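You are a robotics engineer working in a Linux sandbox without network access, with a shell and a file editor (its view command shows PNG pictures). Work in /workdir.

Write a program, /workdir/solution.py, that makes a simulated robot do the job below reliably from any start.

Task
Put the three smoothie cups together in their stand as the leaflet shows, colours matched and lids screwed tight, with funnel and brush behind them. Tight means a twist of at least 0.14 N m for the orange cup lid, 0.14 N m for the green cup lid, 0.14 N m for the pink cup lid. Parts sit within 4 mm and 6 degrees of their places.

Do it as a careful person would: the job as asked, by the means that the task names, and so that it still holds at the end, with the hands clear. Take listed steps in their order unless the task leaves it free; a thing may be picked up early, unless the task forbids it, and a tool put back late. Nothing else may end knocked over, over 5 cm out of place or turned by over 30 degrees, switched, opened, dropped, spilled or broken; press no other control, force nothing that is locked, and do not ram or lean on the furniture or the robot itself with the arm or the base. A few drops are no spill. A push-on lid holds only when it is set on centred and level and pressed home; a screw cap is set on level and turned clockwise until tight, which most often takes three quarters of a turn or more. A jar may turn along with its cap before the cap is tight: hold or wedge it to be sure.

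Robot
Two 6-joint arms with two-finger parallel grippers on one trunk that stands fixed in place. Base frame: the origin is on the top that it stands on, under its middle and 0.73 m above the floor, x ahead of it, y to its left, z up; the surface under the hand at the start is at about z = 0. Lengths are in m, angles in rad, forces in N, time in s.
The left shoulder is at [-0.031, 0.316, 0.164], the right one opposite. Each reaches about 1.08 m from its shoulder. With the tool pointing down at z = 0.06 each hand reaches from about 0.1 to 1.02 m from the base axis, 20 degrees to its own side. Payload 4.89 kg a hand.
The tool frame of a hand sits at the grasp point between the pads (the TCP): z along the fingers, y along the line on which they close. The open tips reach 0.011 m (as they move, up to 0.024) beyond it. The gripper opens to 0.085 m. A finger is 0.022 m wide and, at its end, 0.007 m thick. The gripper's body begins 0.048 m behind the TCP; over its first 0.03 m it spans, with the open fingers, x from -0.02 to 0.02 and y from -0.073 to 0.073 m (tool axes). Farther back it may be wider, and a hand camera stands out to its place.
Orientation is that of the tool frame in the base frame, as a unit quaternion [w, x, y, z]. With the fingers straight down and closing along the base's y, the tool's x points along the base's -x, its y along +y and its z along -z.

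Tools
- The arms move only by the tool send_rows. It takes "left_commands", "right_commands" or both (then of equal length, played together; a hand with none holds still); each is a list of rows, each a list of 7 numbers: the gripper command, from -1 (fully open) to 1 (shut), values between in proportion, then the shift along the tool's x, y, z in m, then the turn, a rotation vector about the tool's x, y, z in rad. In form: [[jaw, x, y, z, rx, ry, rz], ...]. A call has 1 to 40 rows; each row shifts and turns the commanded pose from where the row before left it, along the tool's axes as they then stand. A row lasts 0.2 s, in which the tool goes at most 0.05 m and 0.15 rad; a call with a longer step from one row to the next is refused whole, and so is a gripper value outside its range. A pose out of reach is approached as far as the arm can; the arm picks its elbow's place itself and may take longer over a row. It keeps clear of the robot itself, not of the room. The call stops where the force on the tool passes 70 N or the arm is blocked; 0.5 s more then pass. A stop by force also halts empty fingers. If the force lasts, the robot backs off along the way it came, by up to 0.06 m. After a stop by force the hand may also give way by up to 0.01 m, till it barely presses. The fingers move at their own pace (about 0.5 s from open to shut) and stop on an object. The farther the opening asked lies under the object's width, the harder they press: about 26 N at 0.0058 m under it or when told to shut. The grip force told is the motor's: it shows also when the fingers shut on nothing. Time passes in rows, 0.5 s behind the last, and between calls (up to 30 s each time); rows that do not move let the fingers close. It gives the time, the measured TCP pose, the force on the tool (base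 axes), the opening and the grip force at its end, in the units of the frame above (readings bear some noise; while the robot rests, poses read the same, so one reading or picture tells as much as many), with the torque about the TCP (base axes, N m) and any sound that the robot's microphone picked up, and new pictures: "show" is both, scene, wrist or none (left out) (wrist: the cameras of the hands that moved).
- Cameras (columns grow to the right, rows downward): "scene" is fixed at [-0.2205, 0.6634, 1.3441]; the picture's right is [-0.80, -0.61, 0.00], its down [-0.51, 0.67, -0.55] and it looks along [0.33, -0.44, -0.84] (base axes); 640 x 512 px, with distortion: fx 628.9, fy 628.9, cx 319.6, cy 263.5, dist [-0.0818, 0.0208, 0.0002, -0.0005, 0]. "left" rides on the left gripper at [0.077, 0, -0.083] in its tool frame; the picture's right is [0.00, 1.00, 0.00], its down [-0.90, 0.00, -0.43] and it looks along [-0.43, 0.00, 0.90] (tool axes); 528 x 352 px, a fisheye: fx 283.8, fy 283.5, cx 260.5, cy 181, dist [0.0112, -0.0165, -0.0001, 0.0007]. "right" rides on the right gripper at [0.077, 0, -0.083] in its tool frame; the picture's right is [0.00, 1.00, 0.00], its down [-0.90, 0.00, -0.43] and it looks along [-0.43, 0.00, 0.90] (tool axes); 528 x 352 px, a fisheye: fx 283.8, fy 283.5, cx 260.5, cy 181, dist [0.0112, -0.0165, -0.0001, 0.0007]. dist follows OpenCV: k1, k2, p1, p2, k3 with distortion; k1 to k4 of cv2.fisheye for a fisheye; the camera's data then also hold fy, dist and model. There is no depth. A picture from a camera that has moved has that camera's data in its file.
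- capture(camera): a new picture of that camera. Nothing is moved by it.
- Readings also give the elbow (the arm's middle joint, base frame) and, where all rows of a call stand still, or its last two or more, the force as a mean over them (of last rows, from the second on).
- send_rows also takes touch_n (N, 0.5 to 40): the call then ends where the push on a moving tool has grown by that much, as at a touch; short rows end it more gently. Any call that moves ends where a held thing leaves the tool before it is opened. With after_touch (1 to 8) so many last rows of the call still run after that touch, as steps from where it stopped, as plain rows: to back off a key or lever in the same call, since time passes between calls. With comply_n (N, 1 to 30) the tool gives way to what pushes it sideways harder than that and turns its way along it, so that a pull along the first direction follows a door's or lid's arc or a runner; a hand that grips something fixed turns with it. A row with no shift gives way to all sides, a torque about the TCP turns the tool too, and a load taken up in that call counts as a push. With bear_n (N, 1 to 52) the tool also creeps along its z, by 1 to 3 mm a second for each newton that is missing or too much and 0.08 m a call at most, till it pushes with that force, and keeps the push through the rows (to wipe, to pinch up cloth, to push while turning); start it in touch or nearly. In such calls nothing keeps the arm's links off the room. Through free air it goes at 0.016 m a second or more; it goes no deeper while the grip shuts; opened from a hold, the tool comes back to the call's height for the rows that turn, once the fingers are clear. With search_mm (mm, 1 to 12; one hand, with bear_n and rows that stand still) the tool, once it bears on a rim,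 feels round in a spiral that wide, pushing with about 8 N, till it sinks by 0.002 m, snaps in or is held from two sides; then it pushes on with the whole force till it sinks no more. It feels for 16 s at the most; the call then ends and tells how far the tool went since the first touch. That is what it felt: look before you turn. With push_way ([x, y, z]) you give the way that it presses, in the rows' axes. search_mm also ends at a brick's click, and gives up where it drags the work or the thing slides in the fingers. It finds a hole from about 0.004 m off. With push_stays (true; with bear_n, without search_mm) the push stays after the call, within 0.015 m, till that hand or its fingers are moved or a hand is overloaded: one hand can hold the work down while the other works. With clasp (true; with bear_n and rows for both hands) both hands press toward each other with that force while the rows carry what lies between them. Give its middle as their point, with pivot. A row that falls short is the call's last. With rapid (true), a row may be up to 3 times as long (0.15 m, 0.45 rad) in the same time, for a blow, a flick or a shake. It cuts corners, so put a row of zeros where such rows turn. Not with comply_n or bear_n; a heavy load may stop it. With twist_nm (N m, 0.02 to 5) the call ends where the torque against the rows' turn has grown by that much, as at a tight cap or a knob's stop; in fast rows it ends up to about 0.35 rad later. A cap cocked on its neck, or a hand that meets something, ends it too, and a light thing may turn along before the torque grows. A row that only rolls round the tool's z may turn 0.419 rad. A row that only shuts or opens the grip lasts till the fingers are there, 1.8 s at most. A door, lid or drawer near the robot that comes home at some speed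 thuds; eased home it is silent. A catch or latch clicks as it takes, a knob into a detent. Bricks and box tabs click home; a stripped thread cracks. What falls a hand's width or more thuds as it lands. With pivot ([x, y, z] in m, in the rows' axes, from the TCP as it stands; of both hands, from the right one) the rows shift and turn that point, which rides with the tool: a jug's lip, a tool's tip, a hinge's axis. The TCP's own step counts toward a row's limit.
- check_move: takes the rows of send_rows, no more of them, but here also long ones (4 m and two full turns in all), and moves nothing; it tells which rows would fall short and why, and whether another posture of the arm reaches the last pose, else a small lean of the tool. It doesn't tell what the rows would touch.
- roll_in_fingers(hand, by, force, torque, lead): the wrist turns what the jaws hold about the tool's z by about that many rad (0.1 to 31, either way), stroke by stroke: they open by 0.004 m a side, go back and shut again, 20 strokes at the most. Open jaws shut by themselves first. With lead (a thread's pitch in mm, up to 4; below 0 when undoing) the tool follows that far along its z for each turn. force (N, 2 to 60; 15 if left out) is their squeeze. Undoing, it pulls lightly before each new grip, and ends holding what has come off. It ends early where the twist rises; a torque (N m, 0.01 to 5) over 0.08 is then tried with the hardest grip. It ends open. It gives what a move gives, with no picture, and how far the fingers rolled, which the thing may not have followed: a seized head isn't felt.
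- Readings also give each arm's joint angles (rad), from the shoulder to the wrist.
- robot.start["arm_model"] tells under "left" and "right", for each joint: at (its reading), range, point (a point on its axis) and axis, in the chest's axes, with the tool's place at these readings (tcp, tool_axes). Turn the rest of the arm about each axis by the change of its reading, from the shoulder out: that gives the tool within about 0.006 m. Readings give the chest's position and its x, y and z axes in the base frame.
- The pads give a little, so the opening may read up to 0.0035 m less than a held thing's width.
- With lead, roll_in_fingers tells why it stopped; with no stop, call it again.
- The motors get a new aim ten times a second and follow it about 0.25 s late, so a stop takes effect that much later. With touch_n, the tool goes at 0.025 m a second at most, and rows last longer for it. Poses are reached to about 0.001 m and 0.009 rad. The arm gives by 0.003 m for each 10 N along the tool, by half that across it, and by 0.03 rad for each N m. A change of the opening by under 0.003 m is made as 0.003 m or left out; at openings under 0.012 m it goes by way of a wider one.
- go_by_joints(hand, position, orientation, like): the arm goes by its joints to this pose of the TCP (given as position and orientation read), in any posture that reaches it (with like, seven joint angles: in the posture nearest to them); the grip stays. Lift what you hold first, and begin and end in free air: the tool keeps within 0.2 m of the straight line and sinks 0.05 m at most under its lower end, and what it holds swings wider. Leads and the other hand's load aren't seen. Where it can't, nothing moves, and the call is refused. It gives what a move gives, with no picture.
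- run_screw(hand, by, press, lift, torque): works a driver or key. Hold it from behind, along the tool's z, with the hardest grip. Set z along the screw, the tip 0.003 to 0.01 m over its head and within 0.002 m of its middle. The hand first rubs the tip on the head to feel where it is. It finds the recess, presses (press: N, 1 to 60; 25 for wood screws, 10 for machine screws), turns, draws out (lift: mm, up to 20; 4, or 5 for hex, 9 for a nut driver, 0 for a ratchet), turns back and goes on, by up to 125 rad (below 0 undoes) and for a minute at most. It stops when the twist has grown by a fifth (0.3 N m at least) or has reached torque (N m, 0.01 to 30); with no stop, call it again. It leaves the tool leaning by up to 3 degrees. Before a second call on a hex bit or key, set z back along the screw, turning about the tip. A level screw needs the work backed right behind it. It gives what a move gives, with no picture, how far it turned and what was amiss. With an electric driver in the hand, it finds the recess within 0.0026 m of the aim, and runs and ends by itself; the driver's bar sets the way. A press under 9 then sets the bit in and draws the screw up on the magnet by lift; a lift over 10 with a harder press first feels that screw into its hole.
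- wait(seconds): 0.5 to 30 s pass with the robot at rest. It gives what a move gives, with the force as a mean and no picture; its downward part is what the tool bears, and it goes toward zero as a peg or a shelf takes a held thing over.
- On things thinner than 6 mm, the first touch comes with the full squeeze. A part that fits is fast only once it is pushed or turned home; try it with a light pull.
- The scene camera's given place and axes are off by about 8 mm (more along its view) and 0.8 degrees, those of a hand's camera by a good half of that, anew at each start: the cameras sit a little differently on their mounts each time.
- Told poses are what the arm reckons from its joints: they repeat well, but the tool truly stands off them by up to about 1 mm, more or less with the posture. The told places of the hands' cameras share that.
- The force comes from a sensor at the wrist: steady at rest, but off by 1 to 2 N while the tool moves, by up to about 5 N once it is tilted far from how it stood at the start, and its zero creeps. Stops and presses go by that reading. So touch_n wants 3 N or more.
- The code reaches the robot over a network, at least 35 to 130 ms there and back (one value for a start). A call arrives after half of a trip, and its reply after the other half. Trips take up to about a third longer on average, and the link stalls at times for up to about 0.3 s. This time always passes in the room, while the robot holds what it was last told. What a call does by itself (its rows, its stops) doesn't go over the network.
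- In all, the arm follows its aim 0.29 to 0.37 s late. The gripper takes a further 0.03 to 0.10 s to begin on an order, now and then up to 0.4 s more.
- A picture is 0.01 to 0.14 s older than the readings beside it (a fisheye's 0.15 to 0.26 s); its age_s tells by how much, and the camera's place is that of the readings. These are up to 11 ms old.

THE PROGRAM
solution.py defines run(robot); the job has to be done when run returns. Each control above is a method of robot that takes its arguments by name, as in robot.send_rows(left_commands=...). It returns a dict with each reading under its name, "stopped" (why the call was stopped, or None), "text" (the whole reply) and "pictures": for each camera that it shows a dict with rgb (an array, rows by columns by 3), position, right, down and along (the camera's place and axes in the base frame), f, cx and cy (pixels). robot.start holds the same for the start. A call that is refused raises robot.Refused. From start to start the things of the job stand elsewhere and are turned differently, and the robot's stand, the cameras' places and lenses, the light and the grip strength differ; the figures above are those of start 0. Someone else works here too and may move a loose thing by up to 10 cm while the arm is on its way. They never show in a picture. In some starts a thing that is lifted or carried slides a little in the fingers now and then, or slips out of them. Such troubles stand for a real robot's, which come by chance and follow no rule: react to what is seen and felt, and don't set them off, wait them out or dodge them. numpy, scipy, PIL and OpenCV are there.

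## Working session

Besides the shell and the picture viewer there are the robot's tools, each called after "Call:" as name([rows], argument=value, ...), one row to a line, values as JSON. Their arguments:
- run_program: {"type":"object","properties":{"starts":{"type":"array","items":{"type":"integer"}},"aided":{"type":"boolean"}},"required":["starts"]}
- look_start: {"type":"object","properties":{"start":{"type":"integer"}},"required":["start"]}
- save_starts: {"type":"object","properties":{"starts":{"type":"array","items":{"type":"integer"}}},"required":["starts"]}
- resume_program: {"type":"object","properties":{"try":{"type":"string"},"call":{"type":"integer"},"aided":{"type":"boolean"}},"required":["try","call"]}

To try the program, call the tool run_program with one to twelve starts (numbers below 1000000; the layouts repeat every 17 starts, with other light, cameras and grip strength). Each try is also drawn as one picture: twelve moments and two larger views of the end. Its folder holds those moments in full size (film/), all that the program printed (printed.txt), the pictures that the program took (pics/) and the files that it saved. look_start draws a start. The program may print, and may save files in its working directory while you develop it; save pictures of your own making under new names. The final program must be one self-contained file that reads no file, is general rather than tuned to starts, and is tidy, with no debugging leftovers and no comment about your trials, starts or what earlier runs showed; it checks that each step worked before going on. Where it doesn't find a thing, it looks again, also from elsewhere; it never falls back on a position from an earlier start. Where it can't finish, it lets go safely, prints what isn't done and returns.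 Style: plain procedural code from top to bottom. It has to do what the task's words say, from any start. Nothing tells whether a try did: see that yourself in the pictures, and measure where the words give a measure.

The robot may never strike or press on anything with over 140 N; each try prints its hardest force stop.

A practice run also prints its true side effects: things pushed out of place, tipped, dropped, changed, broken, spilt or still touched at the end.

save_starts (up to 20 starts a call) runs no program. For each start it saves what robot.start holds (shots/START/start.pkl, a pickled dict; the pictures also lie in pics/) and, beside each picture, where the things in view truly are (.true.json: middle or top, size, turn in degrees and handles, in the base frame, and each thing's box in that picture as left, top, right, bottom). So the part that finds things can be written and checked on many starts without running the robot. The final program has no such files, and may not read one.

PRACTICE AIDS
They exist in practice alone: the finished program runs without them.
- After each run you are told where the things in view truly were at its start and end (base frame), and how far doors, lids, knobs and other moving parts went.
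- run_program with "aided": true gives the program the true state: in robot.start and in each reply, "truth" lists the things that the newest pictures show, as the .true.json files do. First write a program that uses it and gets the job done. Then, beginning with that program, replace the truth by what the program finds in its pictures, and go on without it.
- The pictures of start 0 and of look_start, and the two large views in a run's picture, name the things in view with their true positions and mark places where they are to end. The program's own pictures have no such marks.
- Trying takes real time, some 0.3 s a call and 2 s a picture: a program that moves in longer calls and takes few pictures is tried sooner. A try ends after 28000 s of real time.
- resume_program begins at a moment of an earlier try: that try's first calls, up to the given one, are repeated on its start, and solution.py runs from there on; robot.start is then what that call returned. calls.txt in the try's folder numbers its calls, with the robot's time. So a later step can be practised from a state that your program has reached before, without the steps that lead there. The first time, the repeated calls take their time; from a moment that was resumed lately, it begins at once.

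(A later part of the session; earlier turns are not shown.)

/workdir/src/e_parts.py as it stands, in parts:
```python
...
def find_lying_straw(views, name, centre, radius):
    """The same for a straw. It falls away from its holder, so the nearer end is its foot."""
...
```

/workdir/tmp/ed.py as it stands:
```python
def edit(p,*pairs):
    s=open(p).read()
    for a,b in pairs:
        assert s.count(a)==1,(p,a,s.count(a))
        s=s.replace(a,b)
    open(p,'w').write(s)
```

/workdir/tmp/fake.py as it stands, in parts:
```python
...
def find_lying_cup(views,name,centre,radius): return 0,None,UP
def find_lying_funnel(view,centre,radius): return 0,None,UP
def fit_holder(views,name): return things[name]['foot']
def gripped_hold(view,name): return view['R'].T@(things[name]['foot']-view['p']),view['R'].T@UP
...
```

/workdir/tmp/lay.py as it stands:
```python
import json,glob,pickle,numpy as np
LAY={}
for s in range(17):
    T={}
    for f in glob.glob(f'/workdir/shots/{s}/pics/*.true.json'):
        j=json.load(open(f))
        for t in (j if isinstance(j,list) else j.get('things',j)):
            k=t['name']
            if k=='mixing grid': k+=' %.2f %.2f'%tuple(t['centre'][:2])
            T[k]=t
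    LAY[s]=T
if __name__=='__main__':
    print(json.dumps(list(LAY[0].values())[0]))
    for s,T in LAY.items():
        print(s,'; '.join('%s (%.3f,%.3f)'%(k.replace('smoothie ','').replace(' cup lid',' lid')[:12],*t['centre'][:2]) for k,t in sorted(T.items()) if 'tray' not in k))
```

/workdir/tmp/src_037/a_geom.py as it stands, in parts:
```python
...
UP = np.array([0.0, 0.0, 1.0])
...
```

```bash
cd /workdir && cat src/b_plan.py src/f_move.py; ls runs | tail -30; cat tmp/trace.py
```

```text
# ---------------------------------------------------------------- planning

TRAVEL_MARGIN, WORK_MARGIN, CRUISE_Z = 0.014, 0.001, 0.25
YAWS = np.arange(24) * np.pi / 12
# How far the fingers may lean from a part's axis, when it stands and when it lies.
PITCHES = (0, 0.15, -0.15, 0.3, -0.3, 0.45, -0.45, 0.6, -0.6, 0.75, -0.75)
LYING_PITCHES = (0.75, -0.75, 1.0, -1.0, 1.25, -1.25, 1.5, -1.5)


def joint_path(hand, stops):
    """Joint angles from stop to stop, close enough together to be one row apart."""
    path = [stops[0][None]]
    for a, b in zip(stops, stops[1:]):
        p, R, _ = arm_frames(hand, np.linspace(a, b, 21))
        shift = np.linalg.norm(np.diff(p, axis=0), axis=1).max()
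        turn = Rotation.from_matrix(np.swapaxes(R[:-1], 1, 2) @ R[1:]).magnitude().max()
        rows = int(20 * max(shift / 0.036, turn / 0.12, np.abs(b - a).max() / 20 / 0.16)) + 1
        path.append(np.linspace(a, b, rows + 1)[1:])
    return np.vstack(path)


def detours(hand, start, goal):
    """Lists of stops to try between two postures: at various heights (a long way goes high), then scattered ones."""
    (p0, p1), (R0, R1), _ = arm_frames(hand, np.array([start, goal]))
    far = np.linalg.norm((p1 - p0)[:2]) > 0.12
    for z in sorted([0, *np.arange(min(p0[2], p1[2]) + 0.04, 0.47, 0.03)], key=lambda z: far and z < CRUISE_Z):
        yield [solve_joints(hand, np.array([p[0], p[1], z]), R) for p, R in ((p0, R0), (p1, R1)) if p[2] < z]
    scatter = np.random.default_rng(0)
    for _ in range(80):
        yield [solve_joints(hand, p + scatter.uniform([-0.1, -0.15, 0], [0.2, 0.15, max(0.42 - p[2], 0.02)]), R)
               for p, R in ((p0, R0), (p1, R1))]


def find_route(hand, start, goal, gap, tubes, load=None, other_arm=None):
    """A clear joint path, or None. Close to its ends it may be as tight as they are."""

    def room(q):
        return spare_room(hand, q, gap, tubes, TRAVEL_MARGIN, load, other_arm)

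    at_start, at_goal = np.minimum(room(np.array([start, goal])), 0) - 0.001
    for stops in detours(hand, start, goal):
        if not np.isfinite(stops).all():
            continue
        path = joint_path(hand, [start, *stops, goal])
        fine = np.linspace(path[:-1], path[1:], 3, endpoint=False, axis=1).reshape(-1, 6)
        p = arm_frames(hand, fine)[0]
        allowed = np.minimum(at_start * (np.linalg.norm(p - p[0], axis=1) < 0.08),
                             at_goal * (np.linalg.norm(p - p[-1], axis=1) < 0.08))
        if np.all(room(fine) >= allowed - 0.001):
            return path
    return None


def pan_range(hand, tubes, pan):
    """How far the shoulder can swing either way from this pan before its housing meets something."""
    pans = np.arange(-2.9, 2.9, 0.02)
    housing = arms[hand]['base'] + 0.138 * SIDE[hand] * np.cross(UP, heading(SIDE[hand] * pans))
    blocked = pans[(tube_distance(housing, tubes) < 0.088) & (np.abs(pans - pan) > 0.1)]
    return blocked[blocked < pan].max(initial=-np.pi), blocked[blocked > pan].min(initial=np.pi)


def rest_postures(hand, tubes):
    """Raised postures that the arm can take; first those with a short swing to its own side and little leaning back."""
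    now = joints_now(hand)
    postures = np.array([[pan, lift, elbow, lift + elbow, np.pi / 2, np.clip(now[5], -2.8, 2.8)]
                         for pan in np.arange(-1.8, 0.7, 0.15)
                         for lift, elbow in ((-0.1, 1.65), (-0.45, 1.95), (-0.8, 2.05), (-0.8, 1.6), (-0.5, 1.0))])
    low, high = pan_range(hand, tubes, now[0])
    postures = postures[(postures[:, 0] > low) & (postures[:, 0] < high)]
    postures = postures[spare_room(hand, postures, arms[hand]['gap'], tubes, TRAVEL_MARGIN) > 0]
    pan, flex = postures[:, 0], postures[:, 3]
    return postures[np.argsort(np.abs(pan - now[0]) + 2 * np.maximum(pan + 0.1, 0) - flex)]


def route_to_any(hand, postures, tubes):
    """A path round the other arm to one of these postures, trying one of each shape on either side; or None."""
    shapes = np.column_stack([postures[:, 1:3], postures[:, 0] > joints_now(hand)[0]])
    for posture in postures[np.sort(np.unique(shapes, axis=0, return_index=True)[1])]:
        path = find_route(hand, joints_now(hand), posture, arms[hand]['gap'], tubes, None, other_arm_balls(hand))
        if path is not None:
            return path
    return None


def parking_route(hand, busy_joints, tubes):
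    """The path that takes this arm out of the way of the other one's postures; None if there is none."""
    centres, radii = arm_balls(OTHER[hand], busy_joints, OPEN)
    swept = centres.reshape(-1, 3), np.tile(radii, len(busy_joints))
    now, gap = joints_now(hand), arms[hand]['gap']
    for margin in (2 * ARM_MARGIN, ARM_MARGIN):
        if ball_distance(*arm_balls(hand, now, gap), *swept) > margin:
            return now[None]
        postures = rest_postures(hand, tubes)
        path = route_to_any(hand, postures[ball_distance(*arm_balls(hand, postures, gap), *swept) > margin], tubes)
        if path is not None:
            return path
    return None


def lying(axis):
    return axis[2] < 0.5


def lies_flat(name):
    return things[name]['kind'] in THIN and lying(things[name]['axis'])


def nominal_hold(name, pitch):
    """Where a part's foot and axis lie in the tool frame when it is gripped with this pitch.

    A thin part that lies flat is taken with the very corners of the fingertips.
    """
    width, lowest = GRIP[things[name]['kind']]
    axis = np.array([-np.sin(pitch), 0, -np.cos(pitch)])
    pads, corner = (finger_reach(width) - 0.011) * UP, 0.011 * (np.cos(pitch) + abs(np.sin(pitch)))
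    if lies_flat(name):
        pads = pads + (corner - width / 2 + 0.001) * unit(UP - axis[2] * axis)
    return pads - (lowest + corner) * axis, axis


def tool_poses(hold, foot, axis, yaws):
    """Tool poses, one for each yaw about the part's axis, that bring the held part to this foot and axis."""
    held_foot, held_axis = hold
    pitch = np.arctan2(-held_axis[0], -held_axis[2])
    R = upright_frame(axis) @ tool_down(yaws, pitch + 0 * yaws)
    return foot - R @ held_foot, R


def beside_base(foot):
    """The direction away from the arm's base that this place is close to; zero if it is close to neither."""
    ways = [(foot - arm['base']) * [1, 1, 0] for arm in arms.values()]
    return sum((unit(way) for way in ways if np.linalg.norm(way) < 0.14), np.zeros(3))


def pick_gap(kind, foot):
    """The opening with which a part is approached; wide open fingers stay farther from a base behind it."""
    return OPEN if beside_base(foot).any() else min(GRIP[kind][0] + 0.022, OPEN)


def release_gap(kind):
    return GRIP[kind][0] + (0.008 if kind == 'grid' else 0.012)


def hover_rise(kind, axis=UP):
    """How far the hand rises from its grip till the fingertips are well above the part."""
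    return 0.09 if lying(axis) else height_of(kind) - GRIP[kind][1] + 0.03


def pose_costs(hand, kind, hold, foot, axis, gap, rise, tubes, pans):
    """For each yaw, how awkward it is to come straight down to the part at this place; inf if it can't be done."""
    p, R = tool_poses(hold, foot, axis, YAWS)
    q = solve_joints(hand, p + np.linspace(0, rise, 4)[:, None, None] * UP, R)
    room = spare_room(hand, q, gap, tubes, WORK_MARGIN).min(0)
    tray = tube([foot[0], foot[1], -0.02], [foot[0], foot[1], min(TRAY_Z, foot[2] - 0.008)], 0, 0.2)
    own_room = spare_room(hand, q, gap, [tray, *part_tubes(kind, foot, axis)], WORK_MARGIN).min(0)
    possible = (np.minimum(room, own_room) > 0) & (np.abs(q[-1, :, 5] - q[0, :, 5]) < 1.5)
    stretch, slant = np.maximum(1.0 - q[0, :, 2], 0), np.abs(R[:, 2, 1])
    possible &= (q[0, :, 0] > pans[0]) & (q[0, :, 0] < pans[1]) & (slant < 0.5)
    return np.where(possible, 25 * np.maximum(0.016 - room, 0) + 0.04 * np.abs(q[0, :, 5]) + stretch + 2 * slant, np.inf)


def transfer_options(name, target, depth, tubes, pan=None):
    """Ways (cost, hand, pitch, yaw at the part, yaw at the target) to move a part into a seat this deep, best first."""
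    kind, foot, axis = (things[name][key] for key in ('kind', 'foot', 'axis'))
    options = []
    for hand in HANDS:
        pans = pan_range(hand, tubes, joints_now(hand)[0] if pan is None else pan)
        for pitch in LYING_PITCHES if lying(axis) else PITCHES:
            hold = nominal_hold(name, pitch)
            take = pose_costs(hand, kind, hold, foot, axis, pick_gap(kind, foot), hover_rise(kind, axis), tubes, pans)
            if np.isinf(take).all():
                continue
            rise = max(depth + 0.02, hover_rise(kind))
            give = pose_costs(hand, kind, hold, target, UP, release_gap(kind), rise, tubes, pans)
            effort = abs(pitch) + np.linalg.norm(foot - arms[hand]['base'])
            options += [(take[i] + give[j] + effort, hand, pitch, YAWS[i], YAWS[j])
                        for i, j in zip(np.argsort(take)[:3], np.argsort(give)[:3]) if take[i] + give[j] < np.inf]
    return sorted(options)


def first_lift(kind, foot):
    """How a part is lifted before it is carried off: out of its holder, or away from a base beside it."""
    away = beside_base(foot)
    return 0.06 * UP if kind in THIN else 0.03 * away + 0.012 * UP if away.any() else 0.03 * UP


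def plan_transfer(name, target, depth, failed=()):
    """The best way to move a part for which there are clear paths, with the other arm's way aside."""
    kind, foot, axis = (things[name][key] for key in ('kind', 'foot', 'axis'))
    tubes = obstacles([name])
    options = [option[1:] for option in transfer_options(name, target, depth, tubes)]
    for hand, pitch, take_yaw, give_yaw in sorted(options, key=lambda way: failed.count(way[:3]))[:15]:
        hold = nominal_hold(name, pitch)
        p, R = tool_poses(hold, foot, axis, take_yaw)
        hover, low, lifted = solve_joints(hand, p + [hover_rise(kind, axis) * UP, 0 * UP, first_lift(kind, foot)], R)
        p, R = tool_poses(hold, target, UP, give_yaw)
        above, seated = solve_joints(hand, np.array([p + (depth + 0.02) * UP, p]), R)
        approach = find_route(hand, joints_now(hand), hover, min(arms[hand]['gap'], pick_gap(kind, foot)), obstacles())
        if approach is None or not np.isfinite(lifted).all():
            continue
        carry = find_route(hand, lifted, above, GRIP[kind][0], tubes, load_balls(kind, *hold))
        if carry is None:
            continue
        aside = parking_route(OTHER[hand], np.vstack([approach[::2], carry[::2], hover, low, above, seated]), obstacles())
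        if aside is not None:
            return (hand, pitch, take_yaw, give_yaw), aside
    return None, None


# ---------------------------------------------------------------- moving

def take_readings(reply):
    for hand in HANDS:
        w, x, y, z = reply[hand + '_orientation']
        arms[hand].update(pose=(np.array(reply[hand + '_position']), Rotation.from_quat([x, y, z, w]).as_matrix()),
                          opening=reply[hand + '_finger_gap'], force=np.array(reply[hand + '_force']))


def send(robot, hand, poses, **options):
    """Leads the tool through these poses, one row each. Returns whether it got to the last one."""
    arm = arms[hand]
    for first in range(0, len(poses), 40):
        chunk = [arm['aim'], *poses[first:first + 40]]
        rows = [[1 - 2 * arm['gap'] / OPEN, *(R0.T @ (p1 - p0)), *Rotation.from_matrix(R0.T @ R1).as_rotvec()]
                for (p0, R0), (p1, R1) in zip(chunk, chunk[1:])]
        reply = robot.send_rows(**{hand + '_commands': np.array(rows).tolist()}, **options)
        take_readings(reply)
        (p, R), (goal_p, goal_R) = arm['pose'], chunk[-1]
        miss = max(np.linalg.norm(p - goal_p), 0.35 * Rotation.from_matrix(R.T @ goal_R).magnitude())
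        arm['stopped'] = bool(reply['stopped'])
        arm['aim'] = arm['pose'] if arm['stopped'] or miss > 0.004 else chunk[-1]
        if arm['stopped'] or miss > 0.01:
            return False
    return True


def move_straight(robot, hand, p, R=None, step=0.025, **options):
    p0, R0 = arms[hand]['aim']
    turn = Rotation.from_matrix(R0.T @ (R0 if R is None else R)).as_rotvec()
    rows = int(max(np.linalg.norm(p - p0) / step, np.linalg.norm(turn) / 0.12)) + 1
    poses = [(p0 + t * (p - p0), R0 @ Rotation.from_rotvec(t * turn).as_matrix()) for t in np.arange(1, rows + 1) / rows]
    return send(robot, hand, poses, **options)


def move_by(robot, hand, shift, **options):
    return move_straight(robot, hand, arms[hand]['aim'][0] + shift, **options)


def follow(robot, hand, path):
    p, R, _ = arm_frames(hand, path[1:])
    return send(robot, hand, list(zip(p, R)))


def set_gap(robot, hand, gap):
    arms[hand]['gap'] = gap
    send(robot, hand, [arms[hand]['aim']] * 2)


def look(robot, hand, gap=None):
    """Sets the fingers, lets the hand come to rest and returns the view of its camera."""
    set_gap(robot, hand, arms[hand]['gap'] if gap is None else gap)
    view = make_view(hand, robot.capture(camera=hand)['pictures'][hand])
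    arms[hand]['aim'] = view['p'], view['R']
    return view


def travel(robot, hand, goal):
    """Takes the hand to these joint angles. Returns whether it got there.

    A load goes round the other arm where it can; otherwise that arm makes way first.
    """
    arm, tubes = arms[hand], obstacles()
    if not np.isfinite(goal).all():
        return False
    gap, load = arm['gap'], None
    if arm['load']:
        gap, load = arm['opening'], load_balls(arm['load'][0], *arm['load'][1])
        if ball_distance(*arm_balls(hand, goal, gap, load), *other_arm_balls(hand)) > ARM_MARGIN:
            path = find_route(hand, joints_now(hand), goal, gap, tubes, load, other_arm_balls(hand))
            if path is not None:
                return follow(robot, hand, path)
    path = find_route(hand, joints_now(hand), goal, gap, tubes, load)
    aside = None if path is None else parking_route(OTHER[hand], np.vstack([path[::2], goal]), tubes)
    return aside is not None and follow(robot, OTHER[hand], aside) and follow(robot, hand, path)


def withdraw(robot):
    """Raises both empty hands and takes them back to their own sides."""
    for hand in (*HANDS, HANDS[0]):
        path = route_to_any(hand, rest_postures(hand, obstacles()), obstacles())
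        if path is not None:
            follow(robot, hand, path)


def look_from(robot, hand, p, R):
    """The view with the empty hand at this pose, in a list; an empty list if it can't go there."""
    goal = solve_joints(hand, p, R)
    if spare_room(hand, goal[None], OPEN, obstacles(), TRAVEL_MARGIN)[0] > 0 and travel(robot, hand, goal):
        return [look(robot, hand, OPEN)]
    return []


def look_at(robot, point, distance, hands=HANDS, yaw=None):
    """A view of this point from above, near this yaw if one is given, in a list; an empty list if there is none."""
    options, tubes = [], obstacles()
    for hand in hands:
        low, high = pan_range(hand, tubes, joints_now(hand)[0])
        for pitch in (-0.45, -0.2, 0.05, -0.7):
            for more in (0, 0.05, 0.1):
                R = tool_down(YAWS, pitch + 0 * YAWS)
                p = point - R @ (CAMERA_AT + (distance + more) * CAMERA_AXES[:, 2])
                q = solve_joints(hand, p, R)
                cost = 0.1 * np.abs(q - joints_now(hand)).sum(1) + 5 * more + np.linalg.norm(point - arms[hand]['base'])
                cost += abs(pitch + 0.3) + (0 if yaw is None else 2 - 2 * np.cos(YAWS - yaw))
                clear = (spare_room(hand, q, OPEN, tubes, TRAVEL_MARGIN) > 0) & (q[:, 0] > low) & (q[:, 0] < high)
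                options += [(cost[i], hand, p[i], R[i]) for i in np.flatnonzero(clear)]
    around = point + 0.03 * heading(YAWS[::4])
    for _, hand, p, R in sorted(options, key=lambda option: option[0])[:25]:
        if visible(view_from(hand, p, R), around, ()).all() and (views := look_from(robot, hand, p, R)):
            return views
    return []
030_start116
030_start128
030_start129
030_start130
030_start131
030_start132
030_start133
030_start134
030_start135
030_start136
030_start137
030_start138
031_start138
032_start130
033_start135
034_start139
034_start140
034_start141
034_start142
034_start143
034_start144
034_start145
034_start146
034_start147
034_start148
034_start149
034_start150
035_start140
036_start140
037_start141


# ================= development tracing
import pickle, time, copy, traceback, sys
LOG, LINES, STACK, EVENTS, TRUTH = [], [], [], [], {}
def _f(x):
    if isinstance(x, dict): return 'view%s' % x.get('n', '') if 'balls' in x else 'dict'
    if isinstance(x, (list, tuple)): return '(' + ','.join(_f(i) for i in list(x)[:7]) + ')'
    if isinstance(x, np.ndarray): return '[' + ' '.join('%.4f' % v for v in x) + ']' if x.ndim == 1 and len(x) < 8 else 'M'
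    if isinstance(x, (float, np.floating)): return '%.3f' % x
    return str(x) if isinstance(x, (str, int, bool, np.bool_, type(None))) else ''
def _say(text): LINES.append('  ' * len(STACK) + text)
def _wrap(name, enter=False):
    f = globals()[name]
    def g(*a, **k):
        args = ' '.join(_f(x) for x in a).strip(); t0 = time.process_time()
        if enter: _say('%s %s' % (name, args))
        STACK.append(name + ''.join(' ' + x for x in a if isinstance(x, str) and x not in HANDS))
        try: r = f(*a, **k)
        finally: STACK.pop()
        _say('%s %s -> %s  %.1fs' % (name, '' if enter else args, _f(r), time.process_time() - t0))
        if name == 'find_again' and not any(s.startswith('free_grids') for s in STACK): EVENTS.append('again:%s:%s' % (a[1], r))
        if name == 'withdraw' and STACK: EVENTS.append('withdraw@' + STACK[-1])
        if name == 'free_grids' and time.process_time() - t0 > 8: EVENTS.append('staged?')
        if name in ('take', 'lower', 'put_in_seat', 'seat_part', 'shift_part', 'screw_lid', 'check_seated', 'sight_lid', 'view_seat', 'travel') and (r is None or not r):
            EVENTS.append('%s@%s' % (name, STACK[-1] if STACK else ''))
        if name == 'carried_hold' and np.linalg.norm(r[0] - a[2][0]) > 0.002: EVENTS.append('slid:%s:%s' % (a[1], ((r[0] - a[2][0]) * 1000).round().astype(int).tolist()))
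        return r
    globals()[name] = g
for _n in ('survey', 'look_for', 'look_at', 'find_again', 'take', 'view_seat', 'lower', 'put_in_seat', 'set_down', 'seat_part', 'shift_part', 'check_seated', 'free_grids', 'screw_lid', 'travel', 'withdraw'): _wrap(_n, True)
for _n in ('calibrate', 'find_part', 'find_lying_cup', 'find_lying_funnel', 'find_lying_straw', 'fit_holder', 'fit_held', 'carried_hold', 'refit_stand', 'refit_seated', 'sight_lid', 'plan_transfer', 'ring_colours', 'twist'): _wrap(_n)
FIND_LYING.update(cup=find_lying_cup, funnel=find_lying_funnel, straw=find_lying_straw)
_fit_pose = fit_pose
def fit_pose(views, kind, origin, *a, **k):
    r = _fit_pose(views, kind, origin, *a, **k)
    if STACK and STACK[-1].split()[0] in ('refit_stand', 'refit_seated', 'sight_lid', 'fit_holder'): _say('fit %s share %.2f moved %s' % (kind, r[2], ((r[0] - origin) * 1000).round(1)))
    return r
_make_view = make_view
def make_view(hand, picture):
    v = _make_view(hand, picture); v['n'] = len(LOG)
    d = {k: x for k, x in picture.items() if k != 'rgb'}; d['png'] = cv2.imencode('.png', picture['rgb'])[1]
    LOG.append(dict(hand=hand, tag='/'.join(STACK), pic=d, pose=arms[hand]['pose'], aim=arms[hand]['aim'], opening=arms[hand]['opening'], truth=TRUTH.get('now'),
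        other=arms[OTHER[hand]]['pose'], things=copy.deepcopy(things), load=arms[hand]['load'], scene=copy.deepcopy(scene), mounts=[arms[h]['mount'] for h in HANDS]))
    _say('VIEW %d' % v['n']); return v
class _Robot:
    def __init__(S, r): S.r, S.start, S.n, S.clock, S.Refused = r, r.start, 0, 0, getattr(r, 'Refused', KeyError)
    def capture(S, **k):
        S.n += 1; r = S.r.capture(**k); TRUTH['now'] = r.get('truth'); return r
    def send_rows(S, **k):
        S.n += 1; r = S.r.send_rows(**k); h = 'left' if 'left_commands' in k else 'right'; S.clock = r['clock']
        p, R = arms[h]['aim']
        for row in k[h + '_commands']: p, R = p + R @ row[1:4], R @ Rotation.from_rotvec(row[4:]).as_matrix()
        e = (np.array(r[h + '_position']) - p) * 1000; o = [x for x in k if 'commands' not in x]
        extra = [l for l in r['text'].split('\n') if 'sound' in l or 'heard' in l or 'search' in l]
        _say('#%d t%.0f %s x%d %s at %s err %s F %s gap %.4f %s %s' % (S.n, r['clock'], h[0], len(k[h + '_commands']), ','.join(o), r[h + '_position'], e.round(1).tolist(), r[h + '_force'], r[h + '_finger_gap'], (r['stopped'] or '')[:90], ' '.join(extra)[:260]))
        top = STACK[-1].split()[0] if STACK else ''
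        if 'search_mm' in k: EVENTS.append('rim:' + [s for s in STACK if s.startswith(('seat_part', 'shift_part'))][-1][10:])
        elif r['stopped'] and not o: EVENTS.append('STOP#%d:%s' % (S.n, r['stopped'][:30]))
        elif not o and np.linalg.norm(e) > 4 and top != 'screw_lid': EVENTS.append('miss#%d:%.0f' % (S.n, np.linalg.norm(e)))
        return r
_run = run
def run(robot):
    R = _Robot(robot)
    try: _run(R)
    except Exception: _say(traceback.format_exc()); EVENTS.append('CRASH ' + traceback.format_exc()[-400:])
    print('t %.0f calls %d views %d' % (R.clock, R.n, len(LOG)), ' | '.join(dict.fromkeys(EVENTS))[:700])
    if not globals().get('FAKE'):
        pickle.dump(LOG, open('log.pkl', 'wb')); open('trace.txt', 'w').write('\n'.join(LINES))
```

```bash
cd /workdir && export OMP_NUM_THREADS=1 && python3 - <<'E'
import sys; sys.path.insert(0,'tmp')
from ed import edit
edit('tmp/fake.py',("def find_lying_funnel(view,centre,radius): return 0,None,UP\n","def find_lying_funnel(views,name,centre,radius): return 0,None,UP\ndef find_lying_straw(views,name,centre,radius): return 0,None,UP\n"))
E
python3 tmp/resume.py 034_start140 84 "NAME='orange straw';;WAY=[0.022,-0.004,0];;$(cat tmp/drop.txt | sed 's/;;near=.*//');;print(find_again(robot,NAME,arms['right']['pose'][0],v),things[NAME]);;print(seat_part(robot,NAME))"; grep -n "VIEW 84" -B3 runs/034_start140/trace.txt; sed -n 380,388p runs/034_start140/calls.txt
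```

```text
1669 solution.py
995-      #382 t651 r x11  at [0.2176, -0.0115, 0.232] err [0.2, -0.2, 0.0] F [0.5, 0.2, 0.5] gap 0.0332  
996-    travel  -> True  0.0s
997-    #383 t652 r x2  at [0.2178, -0.0114, 0.232] err [0.4, -0.1, 0.0] F [0.8, -0.1, 0.2] gap 0.0332  
998:    VIEW 84
380 644.2 s capture
381 647.9 s send_rows
382 650.7 s send_rows
383 651.8 s send_rows
384 651.9 s capture
385 653.0 s send_rows
386 656.1 s send_rows
387 657.4 s send_rows
388 657.5 s capture
```

Call:
resume_program(try="034_start140", call=384, aided=true)

```text
start 140: the program ran to its end; ended at 786 s after 80 calls; force stops 0; side effects: none; picture: runs/038_start140/film.png
truly, at the start (base frame, m): smoothie cup stand middle [0.259, 0.213, 0.026], turned -97.0 degrees; orange smoothie cup middle [0.402, 0.544, 0.063], turned -89.0 degrees; mixing grid middle [0.3, 0.652, 0.021], turned -89.0 degrees; orange smoothie straw middle [0.218, -0.012, 0.091], turned -90.0 degrees; green smoothie cup middle [0.405, 0.444, 0.063], turned -89.0 degrees; mixing grid middle [0.222, 0.526, 0.021], turned -33.0 degrees; green smoothie straw middle [0.218, -0.152, 0.091], turned -90.0 degrees; pink smoothie cup middle [0.4, 0.644, 0.063], turned -89.0 degrees; mixing grid middle [0.303, 0.522, 0.021], turned -89.0 degrees; pink smoothie straw middle [0.218, -0.082, 0.091], turned -90.0 degrees; filling funnel middle [0.288, 0.435, 0.032], turned -3.0 degrees; straw brush middle [0.218, -0.222, 0.082], turned -90.0 degrees; orange cup lid middle [0.323, -0.222, 0.024], turned -90.0 degrees; green cup lid middle [0.323, -0.012, 0.024], turned -90.0 degrees; pink cup lid middle [0.373, -0.117, 0.024], turned -90.0 degrees; smoothie cup parts tray middle [0.327, 0.543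, 0.005], turned -89.0 degrees
truly, at the end (base frame, m): smoothie cup stand middle [0.259, 0.214, 0.026], turned -97.0 degrees; orange smoothie cup middle [0.253, 0.306, 0.073], turned -84.0 degrees; orange smoothie straw middle [0.252, 0.305, 0.107], turned -72.0 degrees; green smoothie cup middle [0.243, 0.216, 0.073], turned -177.0 degrees; green smoothie straw middle [0.218, -0.152, 0.091], turned -90.0 degrees; pink smoothie cup middle [0.233, 0.127, 0.073], turned -174.0 degrees; pink smoothie straw middle [0.218, -0.082, 0.091], turned -90.0 degrees; filling funnel middle [0.316, 0.252, 0.042], turned -17.0 degrees; straw brush middle [0.307, 0.163, 0.092], turned -15.0 degrees; orange cup lid middle [0.253, 0.306, 0.137], turned -132.0 degrees; green cup lid middle [0.243, 0.216, 0.137], turned -164.0 degrees; pink cup lid middle [0.233, 0.127, 0.137], turned -145.0 degrees; smoothie cup leaflet middle [0.596, 0.219, 0.133], turned -87.0 degrees; smoothie cup parts tray middle [0.327, 0.543, 0.005], turned -89.0 degrees
True {'kind': 'straw', 'colour': 'orange', 'foot': array([ 0.29216233, -0.02456572,  0.0105    ]), 'axis': array([ 0.99367778, -0.11226962,  0.        ]), 'seated': False, 'place': None, 'onto': 'orange lid', 'loose': False, 'holder': array([ 0.21759394, -0.01135413,  0.005     ]), 'home': array([ 0.21743233, -0.0113204 ,  0.005     ])}
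right
t 786 calls 80 views 17 again:orange straw:True | slid:straw:[-2, 0, 2]
```

```bash
cd /workdir && cut -c1-210 runs/038_start140/trace.txt | grep -v "fit_held\|fit stand\|travel" | sed -n 28,125p
```

```text
  look_for  -> True  0.6s
find_again  -> True  0.6s
seat_part orange straw
  shift_part orange straw ([0.3221 -0.2216 0.0000],[0.3228 -0.0120 0.0050],[0.3729 -0.1170 0.0050],[0.4029 0.5452 0.0050],[0.4052 0.4449 0.0050],[0.3993 0.6449 0.0050],[0.2878 0.4349 0.0050])
    plan_transfer orange straw [0.3221 -0.2216 0.0000] 0.045 () -> ((right,1.000,0.000,4.974),M)  0.2s
    take orange straw right 1.000 0.000
        #15 t671 r x9  at [0.4565, -0.0459, 0.1232] err [-0.1, -0.2, 0.4] F [1.1, 1.0, -0.1] gap 0.0336  
      #16 t672 r x2  at [0.4563, -0.0458, 0.1231] err [-0.3, -0.1, 0.3] F [1.4, 0.9, -0.3] gap 0.0336  
      VIEW 3
      find_part (view3) orange straw [0.2922 -0.0246 0.0105] 0.012 -> (0,None)  0.0s
      find_lying_straw (view3) orange straw [0.2922 -0.0246 0.0105] 0.012 -> (0.435,[0.2935 -0.0244 0.0105],[0.9934 -0.1148 0.0000])  0.1s
      find_part (view3) pink straw [0.2174 -0.0814 0.0050] 0.012 -> (0,None)  0.0s
      #18 t674 r x1  at [0.4582, -0.0454, 0.1228] err [0.3, 0.5, -0.0] F [1.5, 1.2, 0.1] gap 0.0336  
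      #19 t678 r x21 touch_n at [0.4588, -0.0454, 0.0362] err [0.9, 0.5, 13.4] F [3.1, 1.4, 0.3] gap 0.0336 stopped in row 20 (right hand): the force on the tool changed by as much as was asked; the 
      #20 t679 r x1  at [0.4584, -0.0451, 0.0384] err [-0.4, 0.3, 0.2] F [1.7, 1.2, -0.3] gap 0.0336  
      #21 t680 r x2  at [0.4584, -0.0451, 0.0383] err [-0.4, 0.3, 0.1] F [2.0, 1.3, -0.2] gap 0.0107  
      VIEW 4
      #23 t682 r x3  at [0.4582, -0.0444, 0.0987] err [-0.2, 0.7, 0.4] F [1.6, 1.1, -0.3] gap 0.0107  
    take  -> True  0.3s
    set_down orange straw right [0.3221 -0.2216 0.0000] 4.974
        #24 t689 r x31  at [0.3161, -0.1936, 0.2306] err [-0.4, 0.7, 0.2] F [0.8, -0.7, 1.0] gap 0.0107  
      #25 t690 r x2  at [0.316, -0.1937, 0.2308] err [-0.5, 0.6, 0.4] F [0.8, -0.8, 0.9] gap 0.0107  
      VIEW 5
      carried_hold (view5) straw ([0.1269 -0.0016 0.1097],[-0.8546 0.0120 -0.5192]) -> ([0.1268 -0.0015 0.1100],[-0.8536 0.0120 -0.5208])  0.1s
      #27 t691 r x1  at [0.3162, -0.1947, 0.231] err [-0.2, -0.4, 0.5] F [0.8, -0.9, 0.3] gap 0.0107  
      lower right [0.3221 -0.2216 0.0000] 0.045 4.974
        #28 t692 r x1  at [0.3163, -0.1948, 0.2191] err [-0.1, -0.5, 0.6] F [1.1, -0.8, 0.6] gap 0.0107  
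        #29 t695 r x12 touch_n at [0.3173, -0.1946, 0.1715] err [0.9, -0.3, 12.0] F [0.8, -0.9, 0.4] gap 0.0107 stopped in row 12 (right hand): the force on the tool changed by as much as was asked; the 
      lower  -> True  0.0s
      #30 t696 r x4 touch_n at [0.3175, -0.1945, 0.1714] err [0.2, 0.1, 15.8] F [0.8, -0.6, 1.2] gap 0.0107 stopped in row 2 (right hand): the force on the tool changed by as much as was asked; the  
      #31 t697 r x2  at [0.3163, -0.1947, 0.1714] err [-1.2, -0.2, 0.0] F [1.1, -0.5, 0.6] gap 0.0229  
      #32 t698 r x3  at [0.3166, -0.1945, 0.2306] err [-0.9, 0.0, 0.2] F [0.9, -0.7, 0.2] gap 0.0229  
    set_down  -> None  0.2s
    #33 t699 r x2  at [0.3168, -0.1945, 0.2303] err [-0.7, 0.0, -0.1] F [0.9, -0.5, 0.1] gap 0.0229  
    VIEW 6
    find_again orange straw [0.3221 -0.2216 0.0000] view6
      look_for (orange straw) [0.3221 -0.2216 0.0000] (view6) 0.130
        find_part (view6) orange straw [0.3221 -0.2216 0.0000] 0.130 -> (0.000,[0.2585 -0.3134 0.0050])  0.3s
        find_lying_straw (view6) orange straw [0.3221 -0.2216 0.0000] 0.130 -> (0,None,[0.0000 0.0000 1.0000])  0.5s
        look_at [0.3221 -0.2216 0.0000] 0.320
            #35 t704 r x15  at [0.3355, -0.2085, 0.2142] err [0.3, 0.0, 0.4] F [0.1, 0.6, -0.6] gap 0.0229  
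          #36 t706 r x2  at [0.3356, -0.2084, 0.2142] err [0.4, 0.1, 0.4] F [0.3, 0.5, -0.7] gap 0.0853  
          VIEW 7
        look_at  -> (view7)  0.1s
        find_part (view7) orange straw [0.3221 -0.2216 0.0000] 0.220 -> (0.063,[0.3108 -0.0714 0.0000])  0.3s
        find_lying_straw (view7) orange straw [0.3221 -0.2216 0.0000] 0.220 -> (0.464,[0.2988 -0.0441 0.0105],[0.1280 -0.9918 0.0000])  0.6s
      look_for  -> True  2.0s
    find_again  -> True  2.0s
    plan_transfer orange straw [0.3228 -0.0120 0.0050] 0.045 () -> ((right,0.750,4.712,0.262),M)  0.4s
    take orange straw right 0.750 4.712
        #38 t710 r x11  at [0.3225, -0.2113, 0.1213] err [-0.5, -0.2, 0.4] F [1.2, 1.8, -0.8] gap 0.0332  
      #39 t711 r x2  at [0.3228, -0.2115, 0.1209] err [-0.2, -0.4, -0.0] F [0.7, 1.6, -1.0] gap 0.0332  
      VIEW 8
      find_part (view8) orange straw [0.2988 -0.0441 0.0105] 0.012 -> (0,None)  0.0s
      find_lying_straw (view8) orange straw [0.2988 -0.0441 0.0105] 0.012 -> (0.534,[0.2991 -0.0445 0.0105],[0.1315 -0.9913 0.0000])  0.2s
      find_part (view8) green straw [0.2181 -0.1517 0.0050] 0.012 -> (0.643,[0.2188 -0.1525 0.0050])  0.1s
        fit holder share 0.69 moved [-1.1  0.4  0. ]
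      fit_holder (view8) green straw -> [0.2177 -0.1521 0.0050]  0.0s
      find_part (view8) pink straw [0.2174 -0.0814 0.0050] 0.012 -> (0,None)  0.0s
      #41 t713 r x1  at [0.3238, -0.2112, 0.1208] err [-0.2, 0.3, -0.1] F [0.8, 1.9, -1.3] gap 0.0332  
      #42 t718 r x21 touch_n at [0.3239, -0.2115, 0.0313] err [-0.1, 0.0, 10.4] F [1.1, 2.8, 0.5] gap 0.0332 stopped in row 21 (right hand): the force on the tool changed by as much as was asked; the 
      #43 t718 r x1  at [0.3231, -0.2116, 0.0336] err [-0.8, -0.1, 0.3] F [0.8, 1.6, -1.6] gap 0.0332  
      #44 t720 r x2  at [0.3232, -0.2117, 0.0338] err [-0.7, -0.2, 0.5] F [1.3, 1.7, -0.9] gap 0.0107  
      VIEW 9
      #46 t721 r x3  at [0.3232, -0.2117, 0.0941] err [0.0, 0.0, 0.3] F [1.0, 2.1, -1.5] gap 0.0107  
    take  -> True  0.5s
    set_down orange straw right [0.3228 -0.0120 0.0050] 0.262
        #47 t729 r x37  at [0.3018, -0.0203, 0.2379] err [1.6, -0.5, -0.7] F [-0.6, 0.9, -1.3] gap 0.0107  
      #48 t730 r x2  at [0.3017, -0.0201, 0.2382] err [1.5, -0.3, -0.4] F [-0.9, 0.8, -1.4] gap 0.0107  
      VIEW 10
      carried_hold (view10) straw ([0.0995 0.0017 0.1382],[-0.6922 -0.0039 -0.7217]) -> ([0.0977 0.0020 0.1398],[-0.6824 -0.0039 -0.7310])  0.1s
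      #50 t732 r x1  at [0.2998, -0.0205, 0.2393] err [-0.4, -0.4, 0.4] F [0.1, 0.4, -1.2] gap 0.0107  
      lower right [0.3228 -0.0120 0.0050] 0.045 0.262
        #51 t732 r x1  at [0.2998, -0.0203, 0.2264] err [-0.4, -0.2, -0.5] F [-0.5, 0.8, -0.8] gap 0.0107  
        #52 t736 r x12 touch_n at [0.3001, -0.0203, 0.1745] err [-0.1, -0.2, 6.6] F [-0.6, 0.6, -1.0] gap 0.0107 stopped in row 12 (right hand): the force on the tool changed by as much as was asked; the 
      lower  -> True  0.0s
      #53 t737 r x4 touch_n at [0.2992, -0.0202, 0.1746] err [-0.9, 0.1, 15.7] F [-0.4, 0.4, -0.4] gap 0.0107 stopped in row 3 (right hand): the force on the tool changed by as much as was asked; the  
      #54 t738 r x2  at [0.2992, -0.0202, 0.1747] err [0.0, 0.0, 0.1] F [-0.3, 0.7, -1.1] gap 0.0229  
      #55 t739 r x3  at [0.3, -0.0202, 0.2338] err [0.8, 0.0, 0.2] F [-0.2, 0.6, -1.8] gap 0.0229  
    set_down  -> None  0.2s
    #56 t740 r x2  at [0.3, -0.0202, 0.2334] err [0.8, 0.0, -0.2] F [-0.3, 0.8, -1.6] gap 0.0229  
    VIEW 11
    find_again orange straw [0.3228 -0.0120 0.0050] view11
      look_for (orange straw) [0.3228 -0.0120 0.0050] (view11) 0.130
        find_part (view11) orange straw [0.3228 -0.0120 0.0050] 0.130 -> (0.629,[0.3228 -0.0117 0.0050])  0.2s
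          fit holder share 0.26 moved [-0.2  0.5  0. ]
        fit_holder (view11) orange straw -> [0.3228 -0.0117 0.0050]  0.0s
      look_for  -> True  0.2s
    find_again  -> True  0.2s
  shift_part  -> True  4.5s
  plan_transfer orange straw [0.2532 0.3059 0.0210] 0.135 () -> ((right,0,0.785,1.047),M)  0.5s
  take orange straw right 0 0.785
      #58 t744 r x9  at [0.3232, -0.0114, 0.2328] err [0.4, 0.3, 0.8] F [0.3, 0.6, -0.6] gap 0.0229  
    #59 t745 r x2  at [0.3232, -0.0114, 0.2327] err [0.4, 0.3, 0.7] F [0.5, 0.6, -0.6] gap 0.0328  
    VIEW 12
    find_part (view12) orange straw [0.3228 -0.0117 0.0050] 0.012 -> (0.708,[0.3212 -0.0125 0.0050])  0.1s
      fit holder share 0.21 moved [-0.2  2.8  0. ]
    fit_holder (view12) orange straw -> [0.3212 -0.0125 0.0050]  0.0s
```

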